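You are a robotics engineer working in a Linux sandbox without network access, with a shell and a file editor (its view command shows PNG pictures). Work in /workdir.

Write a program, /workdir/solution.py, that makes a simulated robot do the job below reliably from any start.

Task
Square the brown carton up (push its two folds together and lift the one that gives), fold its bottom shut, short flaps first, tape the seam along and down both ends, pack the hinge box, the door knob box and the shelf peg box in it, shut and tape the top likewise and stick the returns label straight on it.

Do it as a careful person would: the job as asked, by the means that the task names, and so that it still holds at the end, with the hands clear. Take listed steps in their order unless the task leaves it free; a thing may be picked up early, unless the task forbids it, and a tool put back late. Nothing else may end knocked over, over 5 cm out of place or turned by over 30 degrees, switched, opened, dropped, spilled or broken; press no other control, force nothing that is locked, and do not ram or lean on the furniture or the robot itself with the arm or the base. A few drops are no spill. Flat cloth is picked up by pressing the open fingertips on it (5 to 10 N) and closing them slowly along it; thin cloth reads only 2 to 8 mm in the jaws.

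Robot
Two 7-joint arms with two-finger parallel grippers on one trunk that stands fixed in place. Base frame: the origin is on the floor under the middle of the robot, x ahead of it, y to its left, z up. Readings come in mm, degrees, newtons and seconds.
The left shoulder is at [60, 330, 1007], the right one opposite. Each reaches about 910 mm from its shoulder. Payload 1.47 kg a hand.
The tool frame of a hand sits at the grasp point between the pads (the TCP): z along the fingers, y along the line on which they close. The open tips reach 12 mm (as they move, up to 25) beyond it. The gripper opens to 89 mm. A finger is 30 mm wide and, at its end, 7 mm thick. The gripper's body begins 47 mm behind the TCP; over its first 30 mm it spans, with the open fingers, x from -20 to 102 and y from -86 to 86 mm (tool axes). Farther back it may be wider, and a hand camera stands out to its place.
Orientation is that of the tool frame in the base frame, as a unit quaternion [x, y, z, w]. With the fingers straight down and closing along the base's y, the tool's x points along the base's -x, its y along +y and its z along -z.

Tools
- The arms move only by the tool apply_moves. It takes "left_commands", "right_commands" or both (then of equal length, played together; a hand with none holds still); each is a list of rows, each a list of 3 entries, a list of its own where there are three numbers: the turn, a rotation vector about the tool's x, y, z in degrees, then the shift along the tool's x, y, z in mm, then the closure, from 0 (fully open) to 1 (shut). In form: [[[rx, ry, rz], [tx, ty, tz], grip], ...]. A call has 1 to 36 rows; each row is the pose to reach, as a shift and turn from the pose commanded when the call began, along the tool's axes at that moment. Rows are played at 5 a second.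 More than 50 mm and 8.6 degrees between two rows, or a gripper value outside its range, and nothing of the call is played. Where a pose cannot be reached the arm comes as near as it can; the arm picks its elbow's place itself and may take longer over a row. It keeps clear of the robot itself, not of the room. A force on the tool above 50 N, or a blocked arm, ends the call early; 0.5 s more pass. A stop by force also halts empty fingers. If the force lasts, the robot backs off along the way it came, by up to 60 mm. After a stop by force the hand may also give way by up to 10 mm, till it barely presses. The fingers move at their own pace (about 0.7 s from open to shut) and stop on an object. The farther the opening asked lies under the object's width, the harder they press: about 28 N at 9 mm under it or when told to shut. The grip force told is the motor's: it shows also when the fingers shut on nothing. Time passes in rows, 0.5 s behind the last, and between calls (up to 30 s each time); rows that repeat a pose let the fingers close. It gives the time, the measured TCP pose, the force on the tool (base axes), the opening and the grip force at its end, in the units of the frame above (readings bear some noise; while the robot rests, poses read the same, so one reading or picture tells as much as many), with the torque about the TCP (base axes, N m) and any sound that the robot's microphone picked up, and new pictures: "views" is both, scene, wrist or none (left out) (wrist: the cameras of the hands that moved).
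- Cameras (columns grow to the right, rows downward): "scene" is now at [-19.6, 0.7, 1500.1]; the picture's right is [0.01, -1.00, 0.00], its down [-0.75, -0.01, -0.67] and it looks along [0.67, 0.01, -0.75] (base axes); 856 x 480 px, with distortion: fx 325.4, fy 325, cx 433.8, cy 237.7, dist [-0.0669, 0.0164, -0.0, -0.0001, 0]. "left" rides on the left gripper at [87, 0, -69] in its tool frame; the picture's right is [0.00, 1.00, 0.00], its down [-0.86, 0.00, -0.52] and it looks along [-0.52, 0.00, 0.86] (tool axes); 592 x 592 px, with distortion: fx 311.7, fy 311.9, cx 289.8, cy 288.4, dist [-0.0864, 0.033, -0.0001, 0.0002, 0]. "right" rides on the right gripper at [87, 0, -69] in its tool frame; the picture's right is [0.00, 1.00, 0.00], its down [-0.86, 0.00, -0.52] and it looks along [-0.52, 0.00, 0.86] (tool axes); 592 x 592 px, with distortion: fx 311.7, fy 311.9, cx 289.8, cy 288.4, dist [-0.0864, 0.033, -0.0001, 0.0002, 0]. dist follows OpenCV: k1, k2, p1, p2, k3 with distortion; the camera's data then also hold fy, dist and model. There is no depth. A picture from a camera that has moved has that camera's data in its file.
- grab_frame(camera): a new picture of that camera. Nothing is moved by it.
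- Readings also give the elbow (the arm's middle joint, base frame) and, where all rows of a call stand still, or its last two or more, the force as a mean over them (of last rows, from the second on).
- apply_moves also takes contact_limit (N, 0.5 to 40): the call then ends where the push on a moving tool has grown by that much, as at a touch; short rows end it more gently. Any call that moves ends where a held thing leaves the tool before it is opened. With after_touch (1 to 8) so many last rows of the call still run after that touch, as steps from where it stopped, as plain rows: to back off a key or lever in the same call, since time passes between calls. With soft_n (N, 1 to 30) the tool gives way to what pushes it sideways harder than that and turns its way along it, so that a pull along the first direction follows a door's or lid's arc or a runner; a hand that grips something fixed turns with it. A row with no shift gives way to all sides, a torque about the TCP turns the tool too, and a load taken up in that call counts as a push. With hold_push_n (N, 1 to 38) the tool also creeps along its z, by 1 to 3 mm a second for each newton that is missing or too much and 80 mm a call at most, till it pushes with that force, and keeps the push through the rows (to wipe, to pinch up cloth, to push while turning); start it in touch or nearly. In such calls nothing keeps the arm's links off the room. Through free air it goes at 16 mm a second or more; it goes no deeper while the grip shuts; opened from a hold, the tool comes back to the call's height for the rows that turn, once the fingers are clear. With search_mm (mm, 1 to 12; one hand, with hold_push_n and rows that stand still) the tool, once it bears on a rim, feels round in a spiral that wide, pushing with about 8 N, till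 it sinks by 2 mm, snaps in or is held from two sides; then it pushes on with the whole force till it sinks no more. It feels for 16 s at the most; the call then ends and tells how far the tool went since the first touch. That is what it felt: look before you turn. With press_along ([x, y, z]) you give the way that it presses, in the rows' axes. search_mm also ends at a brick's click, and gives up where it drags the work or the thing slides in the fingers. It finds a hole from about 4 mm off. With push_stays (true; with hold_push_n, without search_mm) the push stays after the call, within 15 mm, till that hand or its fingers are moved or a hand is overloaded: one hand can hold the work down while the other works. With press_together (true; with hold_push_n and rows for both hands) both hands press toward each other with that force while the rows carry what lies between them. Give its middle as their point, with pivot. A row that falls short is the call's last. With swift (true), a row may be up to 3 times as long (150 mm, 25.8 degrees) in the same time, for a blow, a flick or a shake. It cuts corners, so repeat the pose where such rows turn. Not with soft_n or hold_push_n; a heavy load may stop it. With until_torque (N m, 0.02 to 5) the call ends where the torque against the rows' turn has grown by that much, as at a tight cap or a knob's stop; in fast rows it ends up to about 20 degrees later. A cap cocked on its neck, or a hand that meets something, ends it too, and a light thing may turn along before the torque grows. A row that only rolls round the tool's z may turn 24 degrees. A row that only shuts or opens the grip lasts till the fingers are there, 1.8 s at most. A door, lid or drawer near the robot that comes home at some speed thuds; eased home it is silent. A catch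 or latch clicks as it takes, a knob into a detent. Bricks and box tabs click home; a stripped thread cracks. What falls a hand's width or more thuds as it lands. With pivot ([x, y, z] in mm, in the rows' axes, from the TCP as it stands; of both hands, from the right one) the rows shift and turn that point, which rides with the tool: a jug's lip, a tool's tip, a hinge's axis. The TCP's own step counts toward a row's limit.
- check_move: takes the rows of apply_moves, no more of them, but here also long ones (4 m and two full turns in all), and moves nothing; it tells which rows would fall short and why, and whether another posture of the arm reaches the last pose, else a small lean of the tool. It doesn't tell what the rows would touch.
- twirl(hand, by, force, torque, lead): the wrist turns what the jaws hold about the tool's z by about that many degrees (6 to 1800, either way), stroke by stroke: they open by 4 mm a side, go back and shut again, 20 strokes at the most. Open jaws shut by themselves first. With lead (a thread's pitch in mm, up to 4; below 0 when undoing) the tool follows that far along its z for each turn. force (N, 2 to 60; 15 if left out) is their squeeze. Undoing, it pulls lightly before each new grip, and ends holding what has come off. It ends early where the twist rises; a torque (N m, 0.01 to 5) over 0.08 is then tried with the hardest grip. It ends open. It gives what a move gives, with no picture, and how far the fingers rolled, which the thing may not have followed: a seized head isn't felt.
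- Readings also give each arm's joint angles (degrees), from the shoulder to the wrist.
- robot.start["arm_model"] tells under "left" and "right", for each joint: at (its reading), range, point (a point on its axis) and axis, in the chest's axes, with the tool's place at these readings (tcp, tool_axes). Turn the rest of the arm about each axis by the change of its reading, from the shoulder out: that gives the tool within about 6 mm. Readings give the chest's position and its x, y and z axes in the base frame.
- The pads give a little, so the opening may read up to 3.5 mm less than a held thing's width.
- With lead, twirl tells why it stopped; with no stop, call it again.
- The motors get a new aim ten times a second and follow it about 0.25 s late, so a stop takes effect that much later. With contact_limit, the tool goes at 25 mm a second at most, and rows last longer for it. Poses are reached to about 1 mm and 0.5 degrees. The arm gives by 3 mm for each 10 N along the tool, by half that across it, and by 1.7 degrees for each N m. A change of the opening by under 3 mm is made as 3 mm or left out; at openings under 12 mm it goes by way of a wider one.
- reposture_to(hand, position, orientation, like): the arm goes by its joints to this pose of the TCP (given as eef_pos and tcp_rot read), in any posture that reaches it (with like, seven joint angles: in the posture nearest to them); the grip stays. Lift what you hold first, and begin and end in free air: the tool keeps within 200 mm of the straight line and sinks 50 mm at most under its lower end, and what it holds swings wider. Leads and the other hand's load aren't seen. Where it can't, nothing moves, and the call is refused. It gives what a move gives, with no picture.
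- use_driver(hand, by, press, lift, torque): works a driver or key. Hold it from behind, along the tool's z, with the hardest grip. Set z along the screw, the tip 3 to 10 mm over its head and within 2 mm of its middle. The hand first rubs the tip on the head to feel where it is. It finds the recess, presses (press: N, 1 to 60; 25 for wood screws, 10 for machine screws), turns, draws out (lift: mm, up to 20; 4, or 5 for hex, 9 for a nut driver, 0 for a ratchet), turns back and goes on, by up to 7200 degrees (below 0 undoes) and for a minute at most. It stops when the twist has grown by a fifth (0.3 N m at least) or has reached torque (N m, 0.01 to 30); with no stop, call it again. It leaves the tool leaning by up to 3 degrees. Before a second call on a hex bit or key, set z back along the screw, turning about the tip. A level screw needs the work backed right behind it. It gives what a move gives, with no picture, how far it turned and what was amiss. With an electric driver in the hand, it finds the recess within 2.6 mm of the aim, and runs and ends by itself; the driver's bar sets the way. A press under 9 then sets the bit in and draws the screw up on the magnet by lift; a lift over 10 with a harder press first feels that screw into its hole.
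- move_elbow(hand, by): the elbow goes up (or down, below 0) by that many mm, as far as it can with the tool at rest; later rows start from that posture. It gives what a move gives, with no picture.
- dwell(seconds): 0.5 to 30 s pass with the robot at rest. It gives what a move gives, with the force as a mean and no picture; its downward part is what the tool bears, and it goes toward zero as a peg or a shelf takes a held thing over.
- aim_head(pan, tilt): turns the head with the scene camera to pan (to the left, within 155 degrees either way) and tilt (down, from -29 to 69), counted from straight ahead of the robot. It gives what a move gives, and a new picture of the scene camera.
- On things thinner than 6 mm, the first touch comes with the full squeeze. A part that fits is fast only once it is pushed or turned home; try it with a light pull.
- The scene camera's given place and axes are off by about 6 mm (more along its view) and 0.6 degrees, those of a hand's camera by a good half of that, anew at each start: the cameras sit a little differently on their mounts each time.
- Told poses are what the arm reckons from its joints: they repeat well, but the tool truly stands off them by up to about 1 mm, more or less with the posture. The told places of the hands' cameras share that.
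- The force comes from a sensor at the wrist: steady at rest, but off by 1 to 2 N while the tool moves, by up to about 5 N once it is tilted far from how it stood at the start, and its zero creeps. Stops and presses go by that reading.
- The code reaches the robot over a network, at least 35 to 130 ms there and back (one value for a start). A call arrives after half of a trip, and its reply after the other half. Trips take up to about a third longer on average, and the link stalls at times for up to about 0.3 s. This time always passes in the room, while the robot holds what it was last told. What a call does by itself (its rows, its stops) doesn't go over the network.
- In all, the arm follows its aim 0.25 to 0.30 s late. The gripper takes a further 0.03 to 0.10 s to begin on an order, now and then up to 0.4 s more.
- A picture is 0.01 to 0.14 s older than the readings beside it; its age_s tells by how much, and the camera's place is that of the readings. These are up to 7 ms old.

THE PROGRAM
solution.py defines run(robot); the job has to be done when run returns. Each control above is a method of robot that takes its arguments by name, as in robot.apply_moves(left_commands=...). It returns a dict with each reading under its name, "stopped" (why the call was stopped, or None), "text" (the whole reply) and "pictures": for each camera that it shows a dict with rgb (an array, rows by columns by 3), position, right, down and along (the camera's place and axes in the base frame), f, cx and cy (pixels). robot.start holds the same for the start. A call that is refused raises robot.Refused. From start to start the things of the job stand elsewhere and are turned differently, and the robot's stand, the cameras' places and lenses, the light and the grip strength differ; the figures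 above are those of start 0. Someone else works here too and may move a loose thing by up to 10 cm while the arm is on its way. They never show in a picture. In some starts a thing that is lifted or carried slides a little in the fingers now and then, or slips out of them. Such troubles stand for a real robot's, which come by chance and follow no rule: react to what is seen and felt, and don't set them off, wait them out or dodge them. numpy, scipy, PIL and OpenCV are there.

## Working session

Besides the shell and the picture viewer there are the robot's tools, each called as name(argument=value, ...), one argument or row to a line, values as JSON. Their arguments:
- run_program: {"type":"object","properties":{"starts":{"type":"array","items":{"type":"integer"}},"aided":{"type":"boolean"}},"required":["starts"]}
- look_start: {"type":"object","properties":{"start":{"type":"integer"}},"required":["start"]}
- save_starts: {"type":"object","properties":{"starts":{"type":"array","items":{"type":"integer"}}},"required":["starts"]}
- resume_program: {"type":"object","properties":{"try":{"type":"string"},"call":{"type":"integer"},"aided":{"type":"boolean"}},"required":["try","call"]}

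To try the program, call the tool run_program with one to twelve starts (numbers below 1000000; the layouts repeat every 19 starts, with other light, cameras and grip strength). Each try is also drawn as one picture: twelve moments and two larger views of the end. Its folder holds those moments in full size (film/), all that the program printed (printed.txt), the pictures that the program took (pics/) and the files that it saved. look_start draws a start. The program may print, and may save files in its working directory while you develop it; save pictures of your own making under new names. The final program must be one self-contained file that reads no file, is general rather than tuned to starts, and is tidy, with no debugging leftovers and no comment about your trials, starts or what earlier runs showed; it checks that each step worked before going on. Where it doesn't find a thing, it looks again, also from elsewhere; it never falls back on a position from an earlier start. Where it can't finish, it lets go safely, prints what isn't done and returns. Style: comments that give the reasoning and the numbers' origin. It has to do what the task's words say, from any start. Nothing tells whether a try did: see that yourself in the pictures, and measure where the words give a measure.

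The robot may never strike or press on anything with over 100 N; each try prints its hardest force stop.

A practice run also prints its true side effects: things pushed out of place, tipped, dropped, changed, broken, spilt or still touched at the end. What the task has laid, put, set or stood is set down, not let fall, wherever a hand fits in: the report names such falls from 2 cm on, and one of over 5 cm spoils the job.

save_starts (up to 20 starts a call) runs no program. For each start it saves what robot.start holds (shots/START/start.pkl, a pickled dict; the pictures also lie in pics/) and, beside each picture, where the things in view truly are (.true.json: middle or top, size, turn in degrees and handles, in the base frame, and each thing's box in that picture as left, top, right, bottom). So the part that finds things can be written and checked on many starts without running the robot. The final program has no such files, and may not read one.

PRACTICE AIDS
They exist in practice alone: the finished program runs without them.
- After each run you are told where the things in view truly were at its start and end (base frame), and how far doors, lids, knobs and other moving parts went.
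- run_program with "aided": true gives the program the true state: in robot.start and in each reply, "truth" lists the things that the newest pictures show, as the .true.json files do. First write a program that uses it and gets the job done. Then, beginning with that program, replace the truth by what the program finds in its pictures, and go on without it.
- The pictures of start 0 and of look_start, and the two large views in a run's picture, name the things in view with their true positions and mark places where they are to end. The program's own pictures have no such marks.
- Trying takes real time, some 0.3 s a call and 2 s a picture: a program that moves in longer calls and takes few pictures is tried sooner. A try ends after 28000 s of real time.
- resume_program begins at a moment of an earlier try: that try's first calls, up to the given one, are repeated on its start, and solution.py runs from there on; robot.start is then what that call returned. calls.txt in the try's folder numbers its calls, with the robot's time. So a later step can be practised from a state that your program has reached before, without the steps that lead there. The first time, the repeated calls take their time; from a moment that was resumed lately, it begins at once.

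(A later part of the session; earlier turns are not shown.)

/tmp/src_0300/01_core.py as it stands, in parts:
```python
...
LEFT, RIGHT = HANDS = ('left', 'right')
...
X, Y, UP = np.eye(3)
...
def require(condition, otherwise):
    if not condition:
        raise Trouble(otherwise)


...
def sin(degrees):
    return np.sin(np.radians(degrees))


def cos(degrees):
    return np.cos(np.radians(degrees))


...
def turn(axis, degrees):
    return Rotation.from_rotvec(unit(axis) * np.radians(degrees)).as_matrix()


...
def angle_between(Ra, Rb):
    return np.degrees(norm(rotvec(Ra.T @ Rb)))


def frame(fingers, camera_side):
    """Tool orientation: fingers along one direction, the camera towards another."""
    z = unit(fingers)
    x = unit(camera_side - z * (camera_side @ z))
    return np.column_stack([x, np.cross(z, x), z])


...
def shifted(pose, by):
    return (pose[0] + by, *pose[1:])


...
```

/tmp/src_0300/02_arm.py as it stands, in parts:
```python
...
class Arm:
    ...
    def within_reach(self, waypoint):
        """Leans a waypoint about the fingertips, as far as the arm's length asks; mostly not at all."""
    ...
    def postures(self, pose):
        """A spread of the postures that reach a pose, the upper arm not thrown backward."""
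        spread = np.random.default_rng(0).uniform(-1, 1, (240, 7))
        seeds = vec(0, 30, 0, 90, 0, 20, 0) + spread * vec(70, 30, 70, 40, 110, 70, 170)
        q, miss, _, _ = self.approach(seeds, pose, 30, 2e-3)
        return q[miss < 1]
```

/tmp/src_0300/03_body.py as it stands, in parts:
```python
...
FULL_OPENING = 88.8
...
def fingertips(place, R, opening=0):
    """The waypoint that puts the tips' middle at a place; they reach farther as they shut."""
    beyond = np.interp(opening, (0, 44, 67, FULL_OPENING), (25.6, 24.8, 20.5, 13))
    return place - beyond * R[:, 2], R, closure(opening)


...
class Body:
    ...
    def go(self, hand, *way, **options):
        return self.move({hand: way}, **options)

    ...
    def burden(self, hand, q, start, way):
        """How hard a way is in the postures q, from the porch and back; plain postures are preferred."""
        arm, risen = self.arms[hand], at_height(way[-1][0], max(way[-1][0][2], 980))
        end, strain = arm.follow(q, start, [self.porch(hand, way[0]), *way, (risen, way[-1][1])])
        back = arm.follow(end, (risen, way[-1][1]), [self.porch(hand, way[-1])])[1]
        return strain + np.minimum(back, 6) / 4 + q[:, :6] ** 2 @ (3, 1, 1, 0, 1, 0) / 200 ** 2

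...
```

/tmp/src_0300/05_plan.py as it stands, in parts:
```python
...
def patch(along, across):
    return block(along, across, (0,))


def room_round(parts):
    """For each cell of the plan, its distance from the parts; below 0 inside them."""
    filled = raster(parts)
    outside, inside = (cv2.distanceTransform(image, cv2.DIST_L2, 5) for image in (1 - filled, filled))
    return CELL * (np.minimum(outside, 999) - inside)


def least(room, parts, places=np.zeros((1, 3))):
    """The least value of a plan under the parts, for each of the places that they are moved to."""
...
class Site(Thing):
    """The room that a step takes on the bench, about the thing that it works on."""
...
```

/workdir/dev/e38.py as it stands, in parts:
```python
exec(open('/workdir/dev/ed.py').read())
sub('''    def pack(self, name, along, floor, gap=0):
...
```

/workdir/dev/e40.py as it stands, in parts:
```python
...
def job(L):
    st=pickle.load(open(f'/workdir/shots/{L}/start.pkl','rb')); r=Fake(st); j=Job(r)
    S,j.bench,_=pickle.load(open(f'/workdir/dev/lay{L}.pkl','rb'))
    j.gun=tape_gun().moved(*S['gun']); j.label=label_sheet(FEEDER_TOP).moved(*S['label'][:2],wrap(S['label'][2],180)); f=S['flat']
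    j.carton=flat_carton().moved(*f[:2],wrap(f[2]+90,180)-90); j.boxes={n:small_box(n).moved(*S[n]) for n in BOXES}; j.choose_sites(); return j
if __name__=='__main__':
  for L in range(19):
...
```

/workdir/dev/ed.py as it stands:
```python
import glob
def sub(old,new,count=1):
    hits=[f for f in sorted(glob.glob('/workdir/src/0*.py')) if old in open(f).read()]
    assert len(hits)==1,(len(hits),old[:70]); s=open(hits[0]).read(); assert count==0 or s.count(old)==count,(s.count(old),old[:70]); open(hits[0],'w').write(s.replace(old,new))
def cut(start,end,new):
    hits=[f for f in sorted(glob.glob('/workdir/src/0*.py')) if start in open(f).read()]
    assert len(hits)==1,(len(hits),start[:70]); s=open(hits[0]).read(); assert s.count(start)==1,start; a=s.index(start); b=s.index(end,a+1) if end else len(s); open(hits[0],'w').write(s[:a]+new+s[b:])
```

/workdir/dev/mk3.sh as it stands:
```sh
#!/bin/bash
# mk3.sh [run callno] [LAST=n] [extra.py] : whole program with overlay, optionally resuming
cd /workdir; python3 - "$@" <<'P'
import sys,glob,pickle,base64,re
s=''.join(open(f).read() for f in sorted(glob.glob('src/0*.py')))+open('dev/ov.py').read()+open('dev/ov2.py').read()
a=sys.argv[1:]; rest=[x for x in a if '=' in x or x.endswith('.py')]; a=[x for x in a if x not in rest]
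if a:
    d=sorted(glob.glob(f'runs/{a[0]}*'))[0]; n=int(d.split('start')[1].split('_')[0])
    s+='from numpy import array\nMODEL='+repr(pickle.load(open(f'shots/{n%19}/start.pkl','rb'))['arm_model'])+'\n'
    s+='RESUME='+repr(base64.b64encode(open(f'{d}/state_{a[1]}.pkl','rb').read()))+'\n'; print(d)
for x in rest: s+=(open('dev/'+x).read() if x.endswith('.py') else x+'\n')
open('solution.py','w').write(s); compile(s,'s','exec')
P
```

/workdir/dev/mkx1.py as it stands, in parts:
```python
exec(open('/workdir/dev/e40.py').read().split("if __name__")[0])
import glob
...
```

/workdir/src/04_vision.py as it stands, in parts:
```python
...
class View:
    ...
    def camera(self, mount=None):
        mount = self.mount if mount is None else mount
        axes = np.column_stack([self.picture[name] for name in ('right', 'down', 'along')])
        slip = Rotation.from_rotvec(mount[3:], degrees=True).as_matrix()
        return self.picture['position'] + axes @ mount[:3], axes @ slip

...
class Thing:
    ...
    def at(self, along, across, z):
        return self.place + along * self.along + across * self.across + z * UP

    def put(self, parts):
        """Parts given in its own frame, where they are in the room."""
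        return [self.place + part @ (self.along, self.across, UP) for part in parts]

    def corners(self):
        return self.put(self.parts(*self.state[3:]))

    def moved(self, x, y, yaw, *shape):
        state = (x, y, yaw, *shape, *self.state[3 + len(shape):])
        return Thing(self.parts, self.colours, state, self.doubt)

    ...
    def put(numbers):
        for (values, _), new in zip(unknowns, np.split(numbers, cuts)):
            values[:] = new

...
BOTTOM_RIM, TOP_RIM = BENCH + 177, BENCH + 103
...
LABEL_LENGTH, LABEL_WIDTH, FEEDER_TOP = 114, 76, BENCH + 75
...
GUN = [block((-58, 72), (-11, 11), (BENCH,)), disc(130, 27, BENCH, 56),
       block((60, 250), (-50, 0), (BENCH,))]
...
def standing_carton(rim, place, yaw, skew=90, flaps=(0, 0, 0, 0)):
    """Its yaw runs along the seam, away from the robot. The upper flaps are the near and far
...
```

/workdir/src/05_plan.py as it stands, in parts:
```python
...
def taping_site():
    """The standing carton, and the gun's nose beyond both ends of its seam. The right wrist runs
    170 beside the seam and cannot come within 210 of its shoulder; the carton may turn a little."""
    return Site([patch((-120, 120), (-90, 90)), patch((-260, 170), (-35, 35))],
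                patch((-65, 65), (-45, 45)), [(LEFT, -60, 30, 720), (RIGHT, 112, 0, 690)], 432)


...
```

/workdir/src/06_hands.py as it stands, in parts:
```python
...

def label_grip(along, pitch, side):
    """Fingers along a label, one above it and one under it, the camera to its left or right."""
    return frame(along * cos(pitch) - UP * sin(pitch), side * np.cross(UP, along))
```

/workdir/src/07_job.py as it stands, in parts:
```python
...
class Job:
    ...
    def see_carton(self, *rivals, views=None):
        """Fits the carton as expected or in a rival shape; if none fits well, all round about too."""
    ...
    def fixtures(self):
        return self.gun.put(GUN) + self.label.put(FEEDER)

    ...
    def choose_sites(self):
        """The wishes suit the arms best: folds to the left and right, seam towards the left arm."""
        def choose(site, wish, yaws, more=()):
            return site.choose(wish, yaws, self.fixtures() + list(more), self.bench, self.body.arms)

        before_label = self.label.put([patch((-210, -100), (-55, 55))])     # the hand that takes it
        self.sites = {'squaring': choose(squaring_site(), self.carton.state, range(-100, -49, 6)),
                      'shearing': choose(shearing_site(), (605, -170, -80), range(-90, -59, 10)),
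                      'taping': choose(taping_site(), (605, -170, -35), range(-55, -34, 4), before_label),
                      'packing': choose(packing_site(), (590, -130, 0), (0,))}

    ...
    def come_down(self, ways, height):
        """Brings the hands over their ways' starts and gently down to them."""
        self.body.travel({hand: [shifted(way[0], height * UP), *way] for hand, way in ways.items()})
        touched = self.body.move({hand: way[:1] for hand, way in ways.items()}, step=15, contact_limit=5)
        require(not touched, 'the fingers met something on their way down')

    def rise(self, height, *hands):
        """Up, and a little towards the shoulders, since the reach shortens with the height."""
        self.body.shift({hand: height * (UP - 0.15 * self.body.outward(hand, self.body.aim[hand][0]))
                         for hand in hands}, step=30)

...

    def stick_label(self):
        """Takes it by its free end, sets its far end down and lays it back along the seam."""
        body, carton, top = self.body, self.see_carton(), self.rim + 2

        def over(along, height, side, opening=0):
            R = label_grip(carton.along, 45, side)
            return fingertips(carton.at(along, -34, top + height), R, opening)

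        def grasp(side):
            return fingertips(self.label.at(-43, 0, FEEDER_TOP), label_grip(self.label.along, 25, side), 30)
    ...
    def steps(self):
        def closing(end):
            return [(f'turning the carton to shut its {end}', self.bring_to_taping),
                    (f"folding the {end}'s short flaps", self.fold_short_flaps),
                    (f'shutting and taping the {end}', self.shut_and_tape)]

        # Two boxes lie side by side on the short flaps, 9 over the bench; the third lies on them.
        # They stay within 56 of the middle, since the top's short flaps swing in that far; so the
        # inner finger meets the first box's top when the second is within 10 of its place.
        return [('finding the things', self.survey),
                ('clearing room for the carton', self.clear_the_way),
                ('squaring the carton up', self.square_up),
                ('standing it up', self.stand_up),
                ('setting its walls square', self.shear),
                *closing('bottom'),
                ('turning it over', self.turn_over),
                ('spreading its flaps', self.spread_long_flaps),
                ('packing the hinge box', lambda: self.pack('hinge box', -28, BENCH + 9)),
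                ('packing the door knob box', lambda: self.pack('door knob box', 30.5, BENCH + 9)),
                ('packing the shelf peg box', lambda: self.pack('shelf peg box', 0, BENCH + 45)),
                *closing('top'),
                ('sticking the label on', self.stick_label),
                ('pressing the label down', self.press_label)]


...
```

```bash
cd /workdir; cp -r src /tmp/src_0430; cat > /tmp/p.py <<'E'
exec(open('/workdir/dev/ed.py').read())
sub('''    """The standing carton, and the gun's nose beyond both ends of its seam. The right wrist runs
    170 beside the seam and cannot come within 210 of its shoulder; the carton may turn a little."""
    return Site([patch((-120, 120), (-90, 90)), patch((-260, 170), (-35, 35))],
''','''    """The standing carton as it turns here, and the gun's nose beyond both ends of its seam. The
    right wrist runs 170 beside the seam and cannot come within 210 of its shoulder."""
    turning = [patch((-114, 114), (-82, 82)) @ turn(UP, -yaw) for yaw in (-5, 8, 22, 35)]
    return Site([*turning, patch((-260, 170), (-35, 35))],
''')
sub('''        def choose(site, wish, yaws, more=()):
            return site.choose(wish, yaws, self.fixtures() + list(more), self.bench, self.body.arms)

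        before_label = self.label.put([patch((-210, -100), (-55, 55))])     # the hand that takes it
''','''        def choose(site, wish, yaws):
            return site.choose(wish, yaws, self.fixtures(), self.bench, self.body.arms)

''')
sub("range(-55, -34, 4), before_label),","range(-55, -34, 4)),")
E
python3 /tmp/p.py; cat dev/o2.py | head -20; cat > dev/e44.py <<'E'
exec(open('/workdir/dev/e40.py').read().split("if __name__")[0])
for L in range(19):
    j=job(L); t=j.sites['taping']; b=j.body; top=TOP_RIM+2; out=[]
    for side in (1,-1):
        hand=[patch((-270,-60),(-55,55)),patch((-215,-110),(0,side*115))]
        c=standing_carton(TOP_RIM,t.place,t.yaw); draws=np.arange(0,200,8); room=least(room_round(j.label.put(hand)),c.corners()[:1],-np.outer(draws,c.across)); d=draws[np.argmax(room>15)]
        carton=c.moved(*c.at(0,-d,0)[:2],c.yaw)
        over=lambda along,h: fingertips(carton.at(along,-34,top+h),label_grip(carton.along,45,side))
        g=fingertips(j.label.at(-43,0,FEEDER_TOP),label_grip(j.label.along,25,side),30)
        way=[shifted(g,-60*j.label.along+150*UP),g,shifted(g,180*UP),*[over(0,h) for h in (150,95,78)],*[over(57-97*cos(s),97*sin(s)) for s in (40,25,12)],over(-110,80)]
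        porch=b.porch(LEFT,way[0]); cost=b.burden(LEFT,b.arms[LEFT].postures(porch),porch,way).min()
        lean=max(angle_between(p[1],b.arms[LEFT].within_reach(p)[1]) for p in way[3:]); lg=angle_between(g[1],b.arms[LEFT].within_reach(g)[1])
        out.append(f'side {side}: draw {d} cost {cost:.1f} lean {lg:.0f}/{lean:.0f} gun {least(room_round(j.gun.put(GUN)),carton.corners()[:1])[0]:.0f}')
    print(L,j.label.state.round(),t.state,*out,sep=' | ')
E
python3 dev/e44.py
```

```text
import pickle,glob,time,sys
for f in sorted(glob.glob('/workdir/src/0*.py')): exec(open(f).read())
np.set_printoptions(precision=1, suppress=True, linewidth=200)
START=pickle.load(open('/workdir/shots/0/start.pkl','rb')); ARM={h:Arm(START,h) for h in HANDS}
def load(f,mount=None):
    f=f if f.endswith('.pkl') else glob.glob(f'/workdir/runs/{f}.pkl')[0]
    pic,T=pickle.load(open(f,'rb'))
    if 'rgb' not in pic: pic['rgb']=cv2.imread(f[:-3]+'png')[:,:,::-1].copy()
    return View(pic,np.zeros(6) if mount is None else mount),{t['name']:t for t in T or []}
def tile(ims,cols,scale=1,name='a'):
    h=max(i.shape[0] for i in ims); w=max(i.shape[1] for i in ims)
    ims=[cv2.copyMakeBorder(i,0,h-i.shape[0],0,w-i.shape[1],0) for i in ims]; ims+=[ims[0]*0]*(-len(ims)%cols)
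    im=np.vstack([np.hstack(ims[i:i+cols]) for i in range(0,len(ims),cols)])
    cv2.imwrite(f'/workdir/v/{name}.png',cv2.resize(im,None,fx=scale,fy=scale,interpolation=cv2.INTER_AREA if scale<1 else cv2.INTER_CUBIC))
def draw(v,things,scale=1,crop=None):
    im=cv2.resize(v.picture['rgb'][:,:,::-1],None,fx=scale,fy=scale,interpolation=cv2.INTER_CUBIC); P=[]
    for t in things:
        w,n,seen,s=t.edges_in(v,3); px=v.pixels(w@np.vstack(t.corners())); P.append(px)
        for p,q,k in zip(px,seen,s): cv2.circle(im,tuple(((p+.5)*scale-.5).round().astype(int)),1,(0,255,0) if k>.5 and norm(p-q)<1.5 else (255,0,255),-1)
    if crop:
0 | [791.  58. -32.] | [ 605. -170.  -35.] | side 1: draw 0 cost 3.2 lean 0/0 gun 197 | side -1: draw 0 cost 3.2 lean 0/0 gun 197
1 | [698. 101. -15.] | [ 605. -170.  -35.] | side 1: draw 0 cost 3.5 lean 0/0 gun 197 | side -1: draw 0 cost 3.1 lean 0/0 gun 197
2 | [761. 106.   4.] | [ 605. -170.  -35.] | side 1: draw 0 cost 3.1 lean 0/0 gun 145 | side -1: draw 0 cost 0.3 lean 0/0 gun 145
3 | [837.  51.   4.] | [ 641. -170.  -35.] | side 1: draw 0 cost 5.5 lean 0/0 gun 257 | side -1: draw 32 cost 0.1 lean 0/0 gun 232
4 | [703. 213.  -2.] | [ 605. -170.  -35.] | side 1: draw 0 cost 3.1 lean 0/0 gun 92 | side -1: draw 0 cost 1.7 lean 0/0 gun 92
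5 | [825.  37. -24.] | [ 605. -170.  -35.] | side 1: draw 0 cost 3.0 lean 0/0 gun 258 | side -1: draw 0 cost 2.0 lean 0/0 gun 258
6 | [702. 129.  -0.] | [ 605. -170.  -35.] | side 1: draw 0 cost 3.1 lean 0/0 gun 140 | side -1: draw 0 cost 0.9 lean 0/0 gun 140
7 | [747. 106.  -5.] | [ 605. -170.  -35.] | side 1: draw 0 cost 2.5 lean 0/0 gun 194 | side -1: draw 0 cost 1.3 lean 0/0 gun 194
8 | [713.   8.  21.] | [ 605. -170.  -35.] | side 1: draw 136 cost 9.9 lean 0/0 gun 189 | side -1: draw 136 cost 0.1 lean 0/0 gun 189
9 | [791.  66.  10.] | [ 605. -170.  -35.] | side 1: draw 8 cost 2.6 lean 0/0 gun 199 | side -1: draw 32 cost 0.1 lean 0/0 gun 185
10 | [788. -73.  -1.] | [ 581. -182.  -39.] | side 1: draw 88 cost 6.9 lean 0/0 gun 228 | side -1: draw 112 cost 0.1 lean 0/0 gun 217
11 | [709.  53.   2.] | [ 605. -170.  -35.] | side 1: draw 0 cost 3.4 lean 0/0 gun 240 | side -1: draw 48 cost 0.1 lean 0/0 gun 202
12 | [764. 102. -21.] | [ 605. -170.  -35.] | side 1: draw 0 cost 2.9 lean 0/0 gun 144 | side -1: draw 0 cost 2.9 lean 0/0 gun 144
13 | [723.  14.   0.] | [ 605. -170.  -35.] | side 1: draw 24 cost 6.7 lean 0/0 gun 220 | side -1: draw 96 cost 0.1 lean 0/0 gun 166
14 | [786.   2.  32.] | [ 605. -170.  -35.] | side 1: draw 120 cost 10.1 lean 0/0 gun 125 | side -1: draw 120 cost 0.2 lean 0/0 gun 125
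15 | [658.  11.  14.] | [ 605. -170.  -35.] | side 1: draw 72 cost 8.8 lean 0/0 gun 192 | side -1: draw 160 cost 0.1 lean 0/0 gun 150
16 | [829.  46.  22.] | [ 605. -170.  -35.] | side 1: draw 48 cost 7.5 lean 0/0 gun 220 | side -1: draw 48 cost 0.1 lean 0/0 gun 220
17 | [702. 130.   0.] | [ 605. -170.  -35.] | side 1: draw 0 cost 3.1 lean 0/0 gun 140 | side -1: draw 0 cost 0.8 lean 0/0 gun 140
18 | [694.  58. -24.] | [ 605. -170.  -35.] | side 1: draw 0 cost 2.9 lean 0/0 gun 140 | side -1: draw 0 cost 2.9 lean 0/0 gun 140
```

```bash
cd /workdir; cat > /tmp/p.py <<'E'
exec(open('/workdir/dev/ed.py').read())
sub('''    def stick_label(self):
''','''    def clear_the_feeder(self):
        """Draws the carton aside by its left wall, if it stands where the hand comes for the label."""
        def least_draw(margin):
            carton, draws = self.see_carton(), np.arange(0, 200, 8)
            room = least(room_round(self.label.put(LABEL_HAND)), carton.corners()[:1],
                         -np.outer(draws, carton.across))
            return draws[np.argmax(room > margin)]

        if not least_draw(4):
            return
        carton, draw = self.carton, least_draw(16)
        # both open fingers, 15 from their middle to their edge, on the wall but over the label's height
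        way = [fingertips(carton.at(0, 79 + 15 + gap, self.rim - 12), frame(-UP, carton.across), FULL_OPENING)
               for gap in (14, -draw, 12 - draw)]
        self.come_down({RIGHT: way}, 70)
        self.body.go(RIGHT, *way, step=6, contact_limit=20)
        self.rise(110, RIGHT)
        self.carton = carton.moved(*carton.at(0, -draw, 0)[:2], carton.yaw)
        require(not least_draw(0), 'the carton is still in the way')

    def stick_label(self):
''')
sub('''                ('sticking the label on', self.stick_label),''','''                ('making room at the feeder', self.clear_the_feeder),
                ('sticking the label on', self.stick_label),''')
sub('''def label_grip(along, pitch, side):''','''# Where that hand is lower than the carton, in the label's frame: its body and wrist, and its camera.
LABEL_HAND = [patch((-270, -60), (-55, 55)), patch((-215, -110), (-115, 115))]


def label_grip(along, pitch, side):''')
E
python3 /tmp/p.py; grep -n "LABEL_HAND" -B3 -A3 src/06_hands.py; dev/M 3 2>&1 | tail -60
```

```text
159-
160-
161-# Where that hand is lower than the carton, in the label's frame: its body and wrist, and its camera.
162:LABEL_HAND = [patch((-270, -60), (-55, 55)), patch((-215, -110), (-115, 115))]
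163-
164-
165-def label_grip(along, pitch, side):
1 squaring the carton up l 4.4 low@square_up+36 p=[653 -171 735] q=[9 92 64 43 -22 48 -167] plan 3.8 hops 4
 drag red [669. 206. -176.] [657. 254. -176.]
 drag green [711. 107. -20.] [699. 131. -20.]
3 shutting and taping the top l 6.8 in@shut_and_tape+11 p=[581 -115 858] q=[-101 -54 123 83 54 55 169] plan 9.0 hops 2
3 shutting and taping the top r 3.8 in@shut_and_tape+50 p=[368 26 935] q=[-26 -55 103 148 77 -9 120] plan 3.9 hops 1
5 sticking the label on l 3.3 sing@stick_label+36 p=[510 -143 866] q=[58 30 -21 107 -94 -4 14] plan 2.1 hops 4
 drag green [642. 78. -42.] [606. 102. -42.]
 drag blue [647. 110. -74.] [611. 110. -74.]
12 sticking the label on l 3.0 in@stick_label+35 p=[518 -149 858] q=[72 34 -31 117 -28 -12 -45] plan 2.8 hops 2
 drag blue [534. 31. -88.] [510. 67. -88.]
18 sticking the label on l 3.0 in@stick_label+35 p=[521 -151 858] q=[71 34 -29 117 -19 -12 -53] plan 2.8 hops 0
```

```bash
cd /workdir; dev/mk3.sh ALLOW=6
```

```text
(no output)
```

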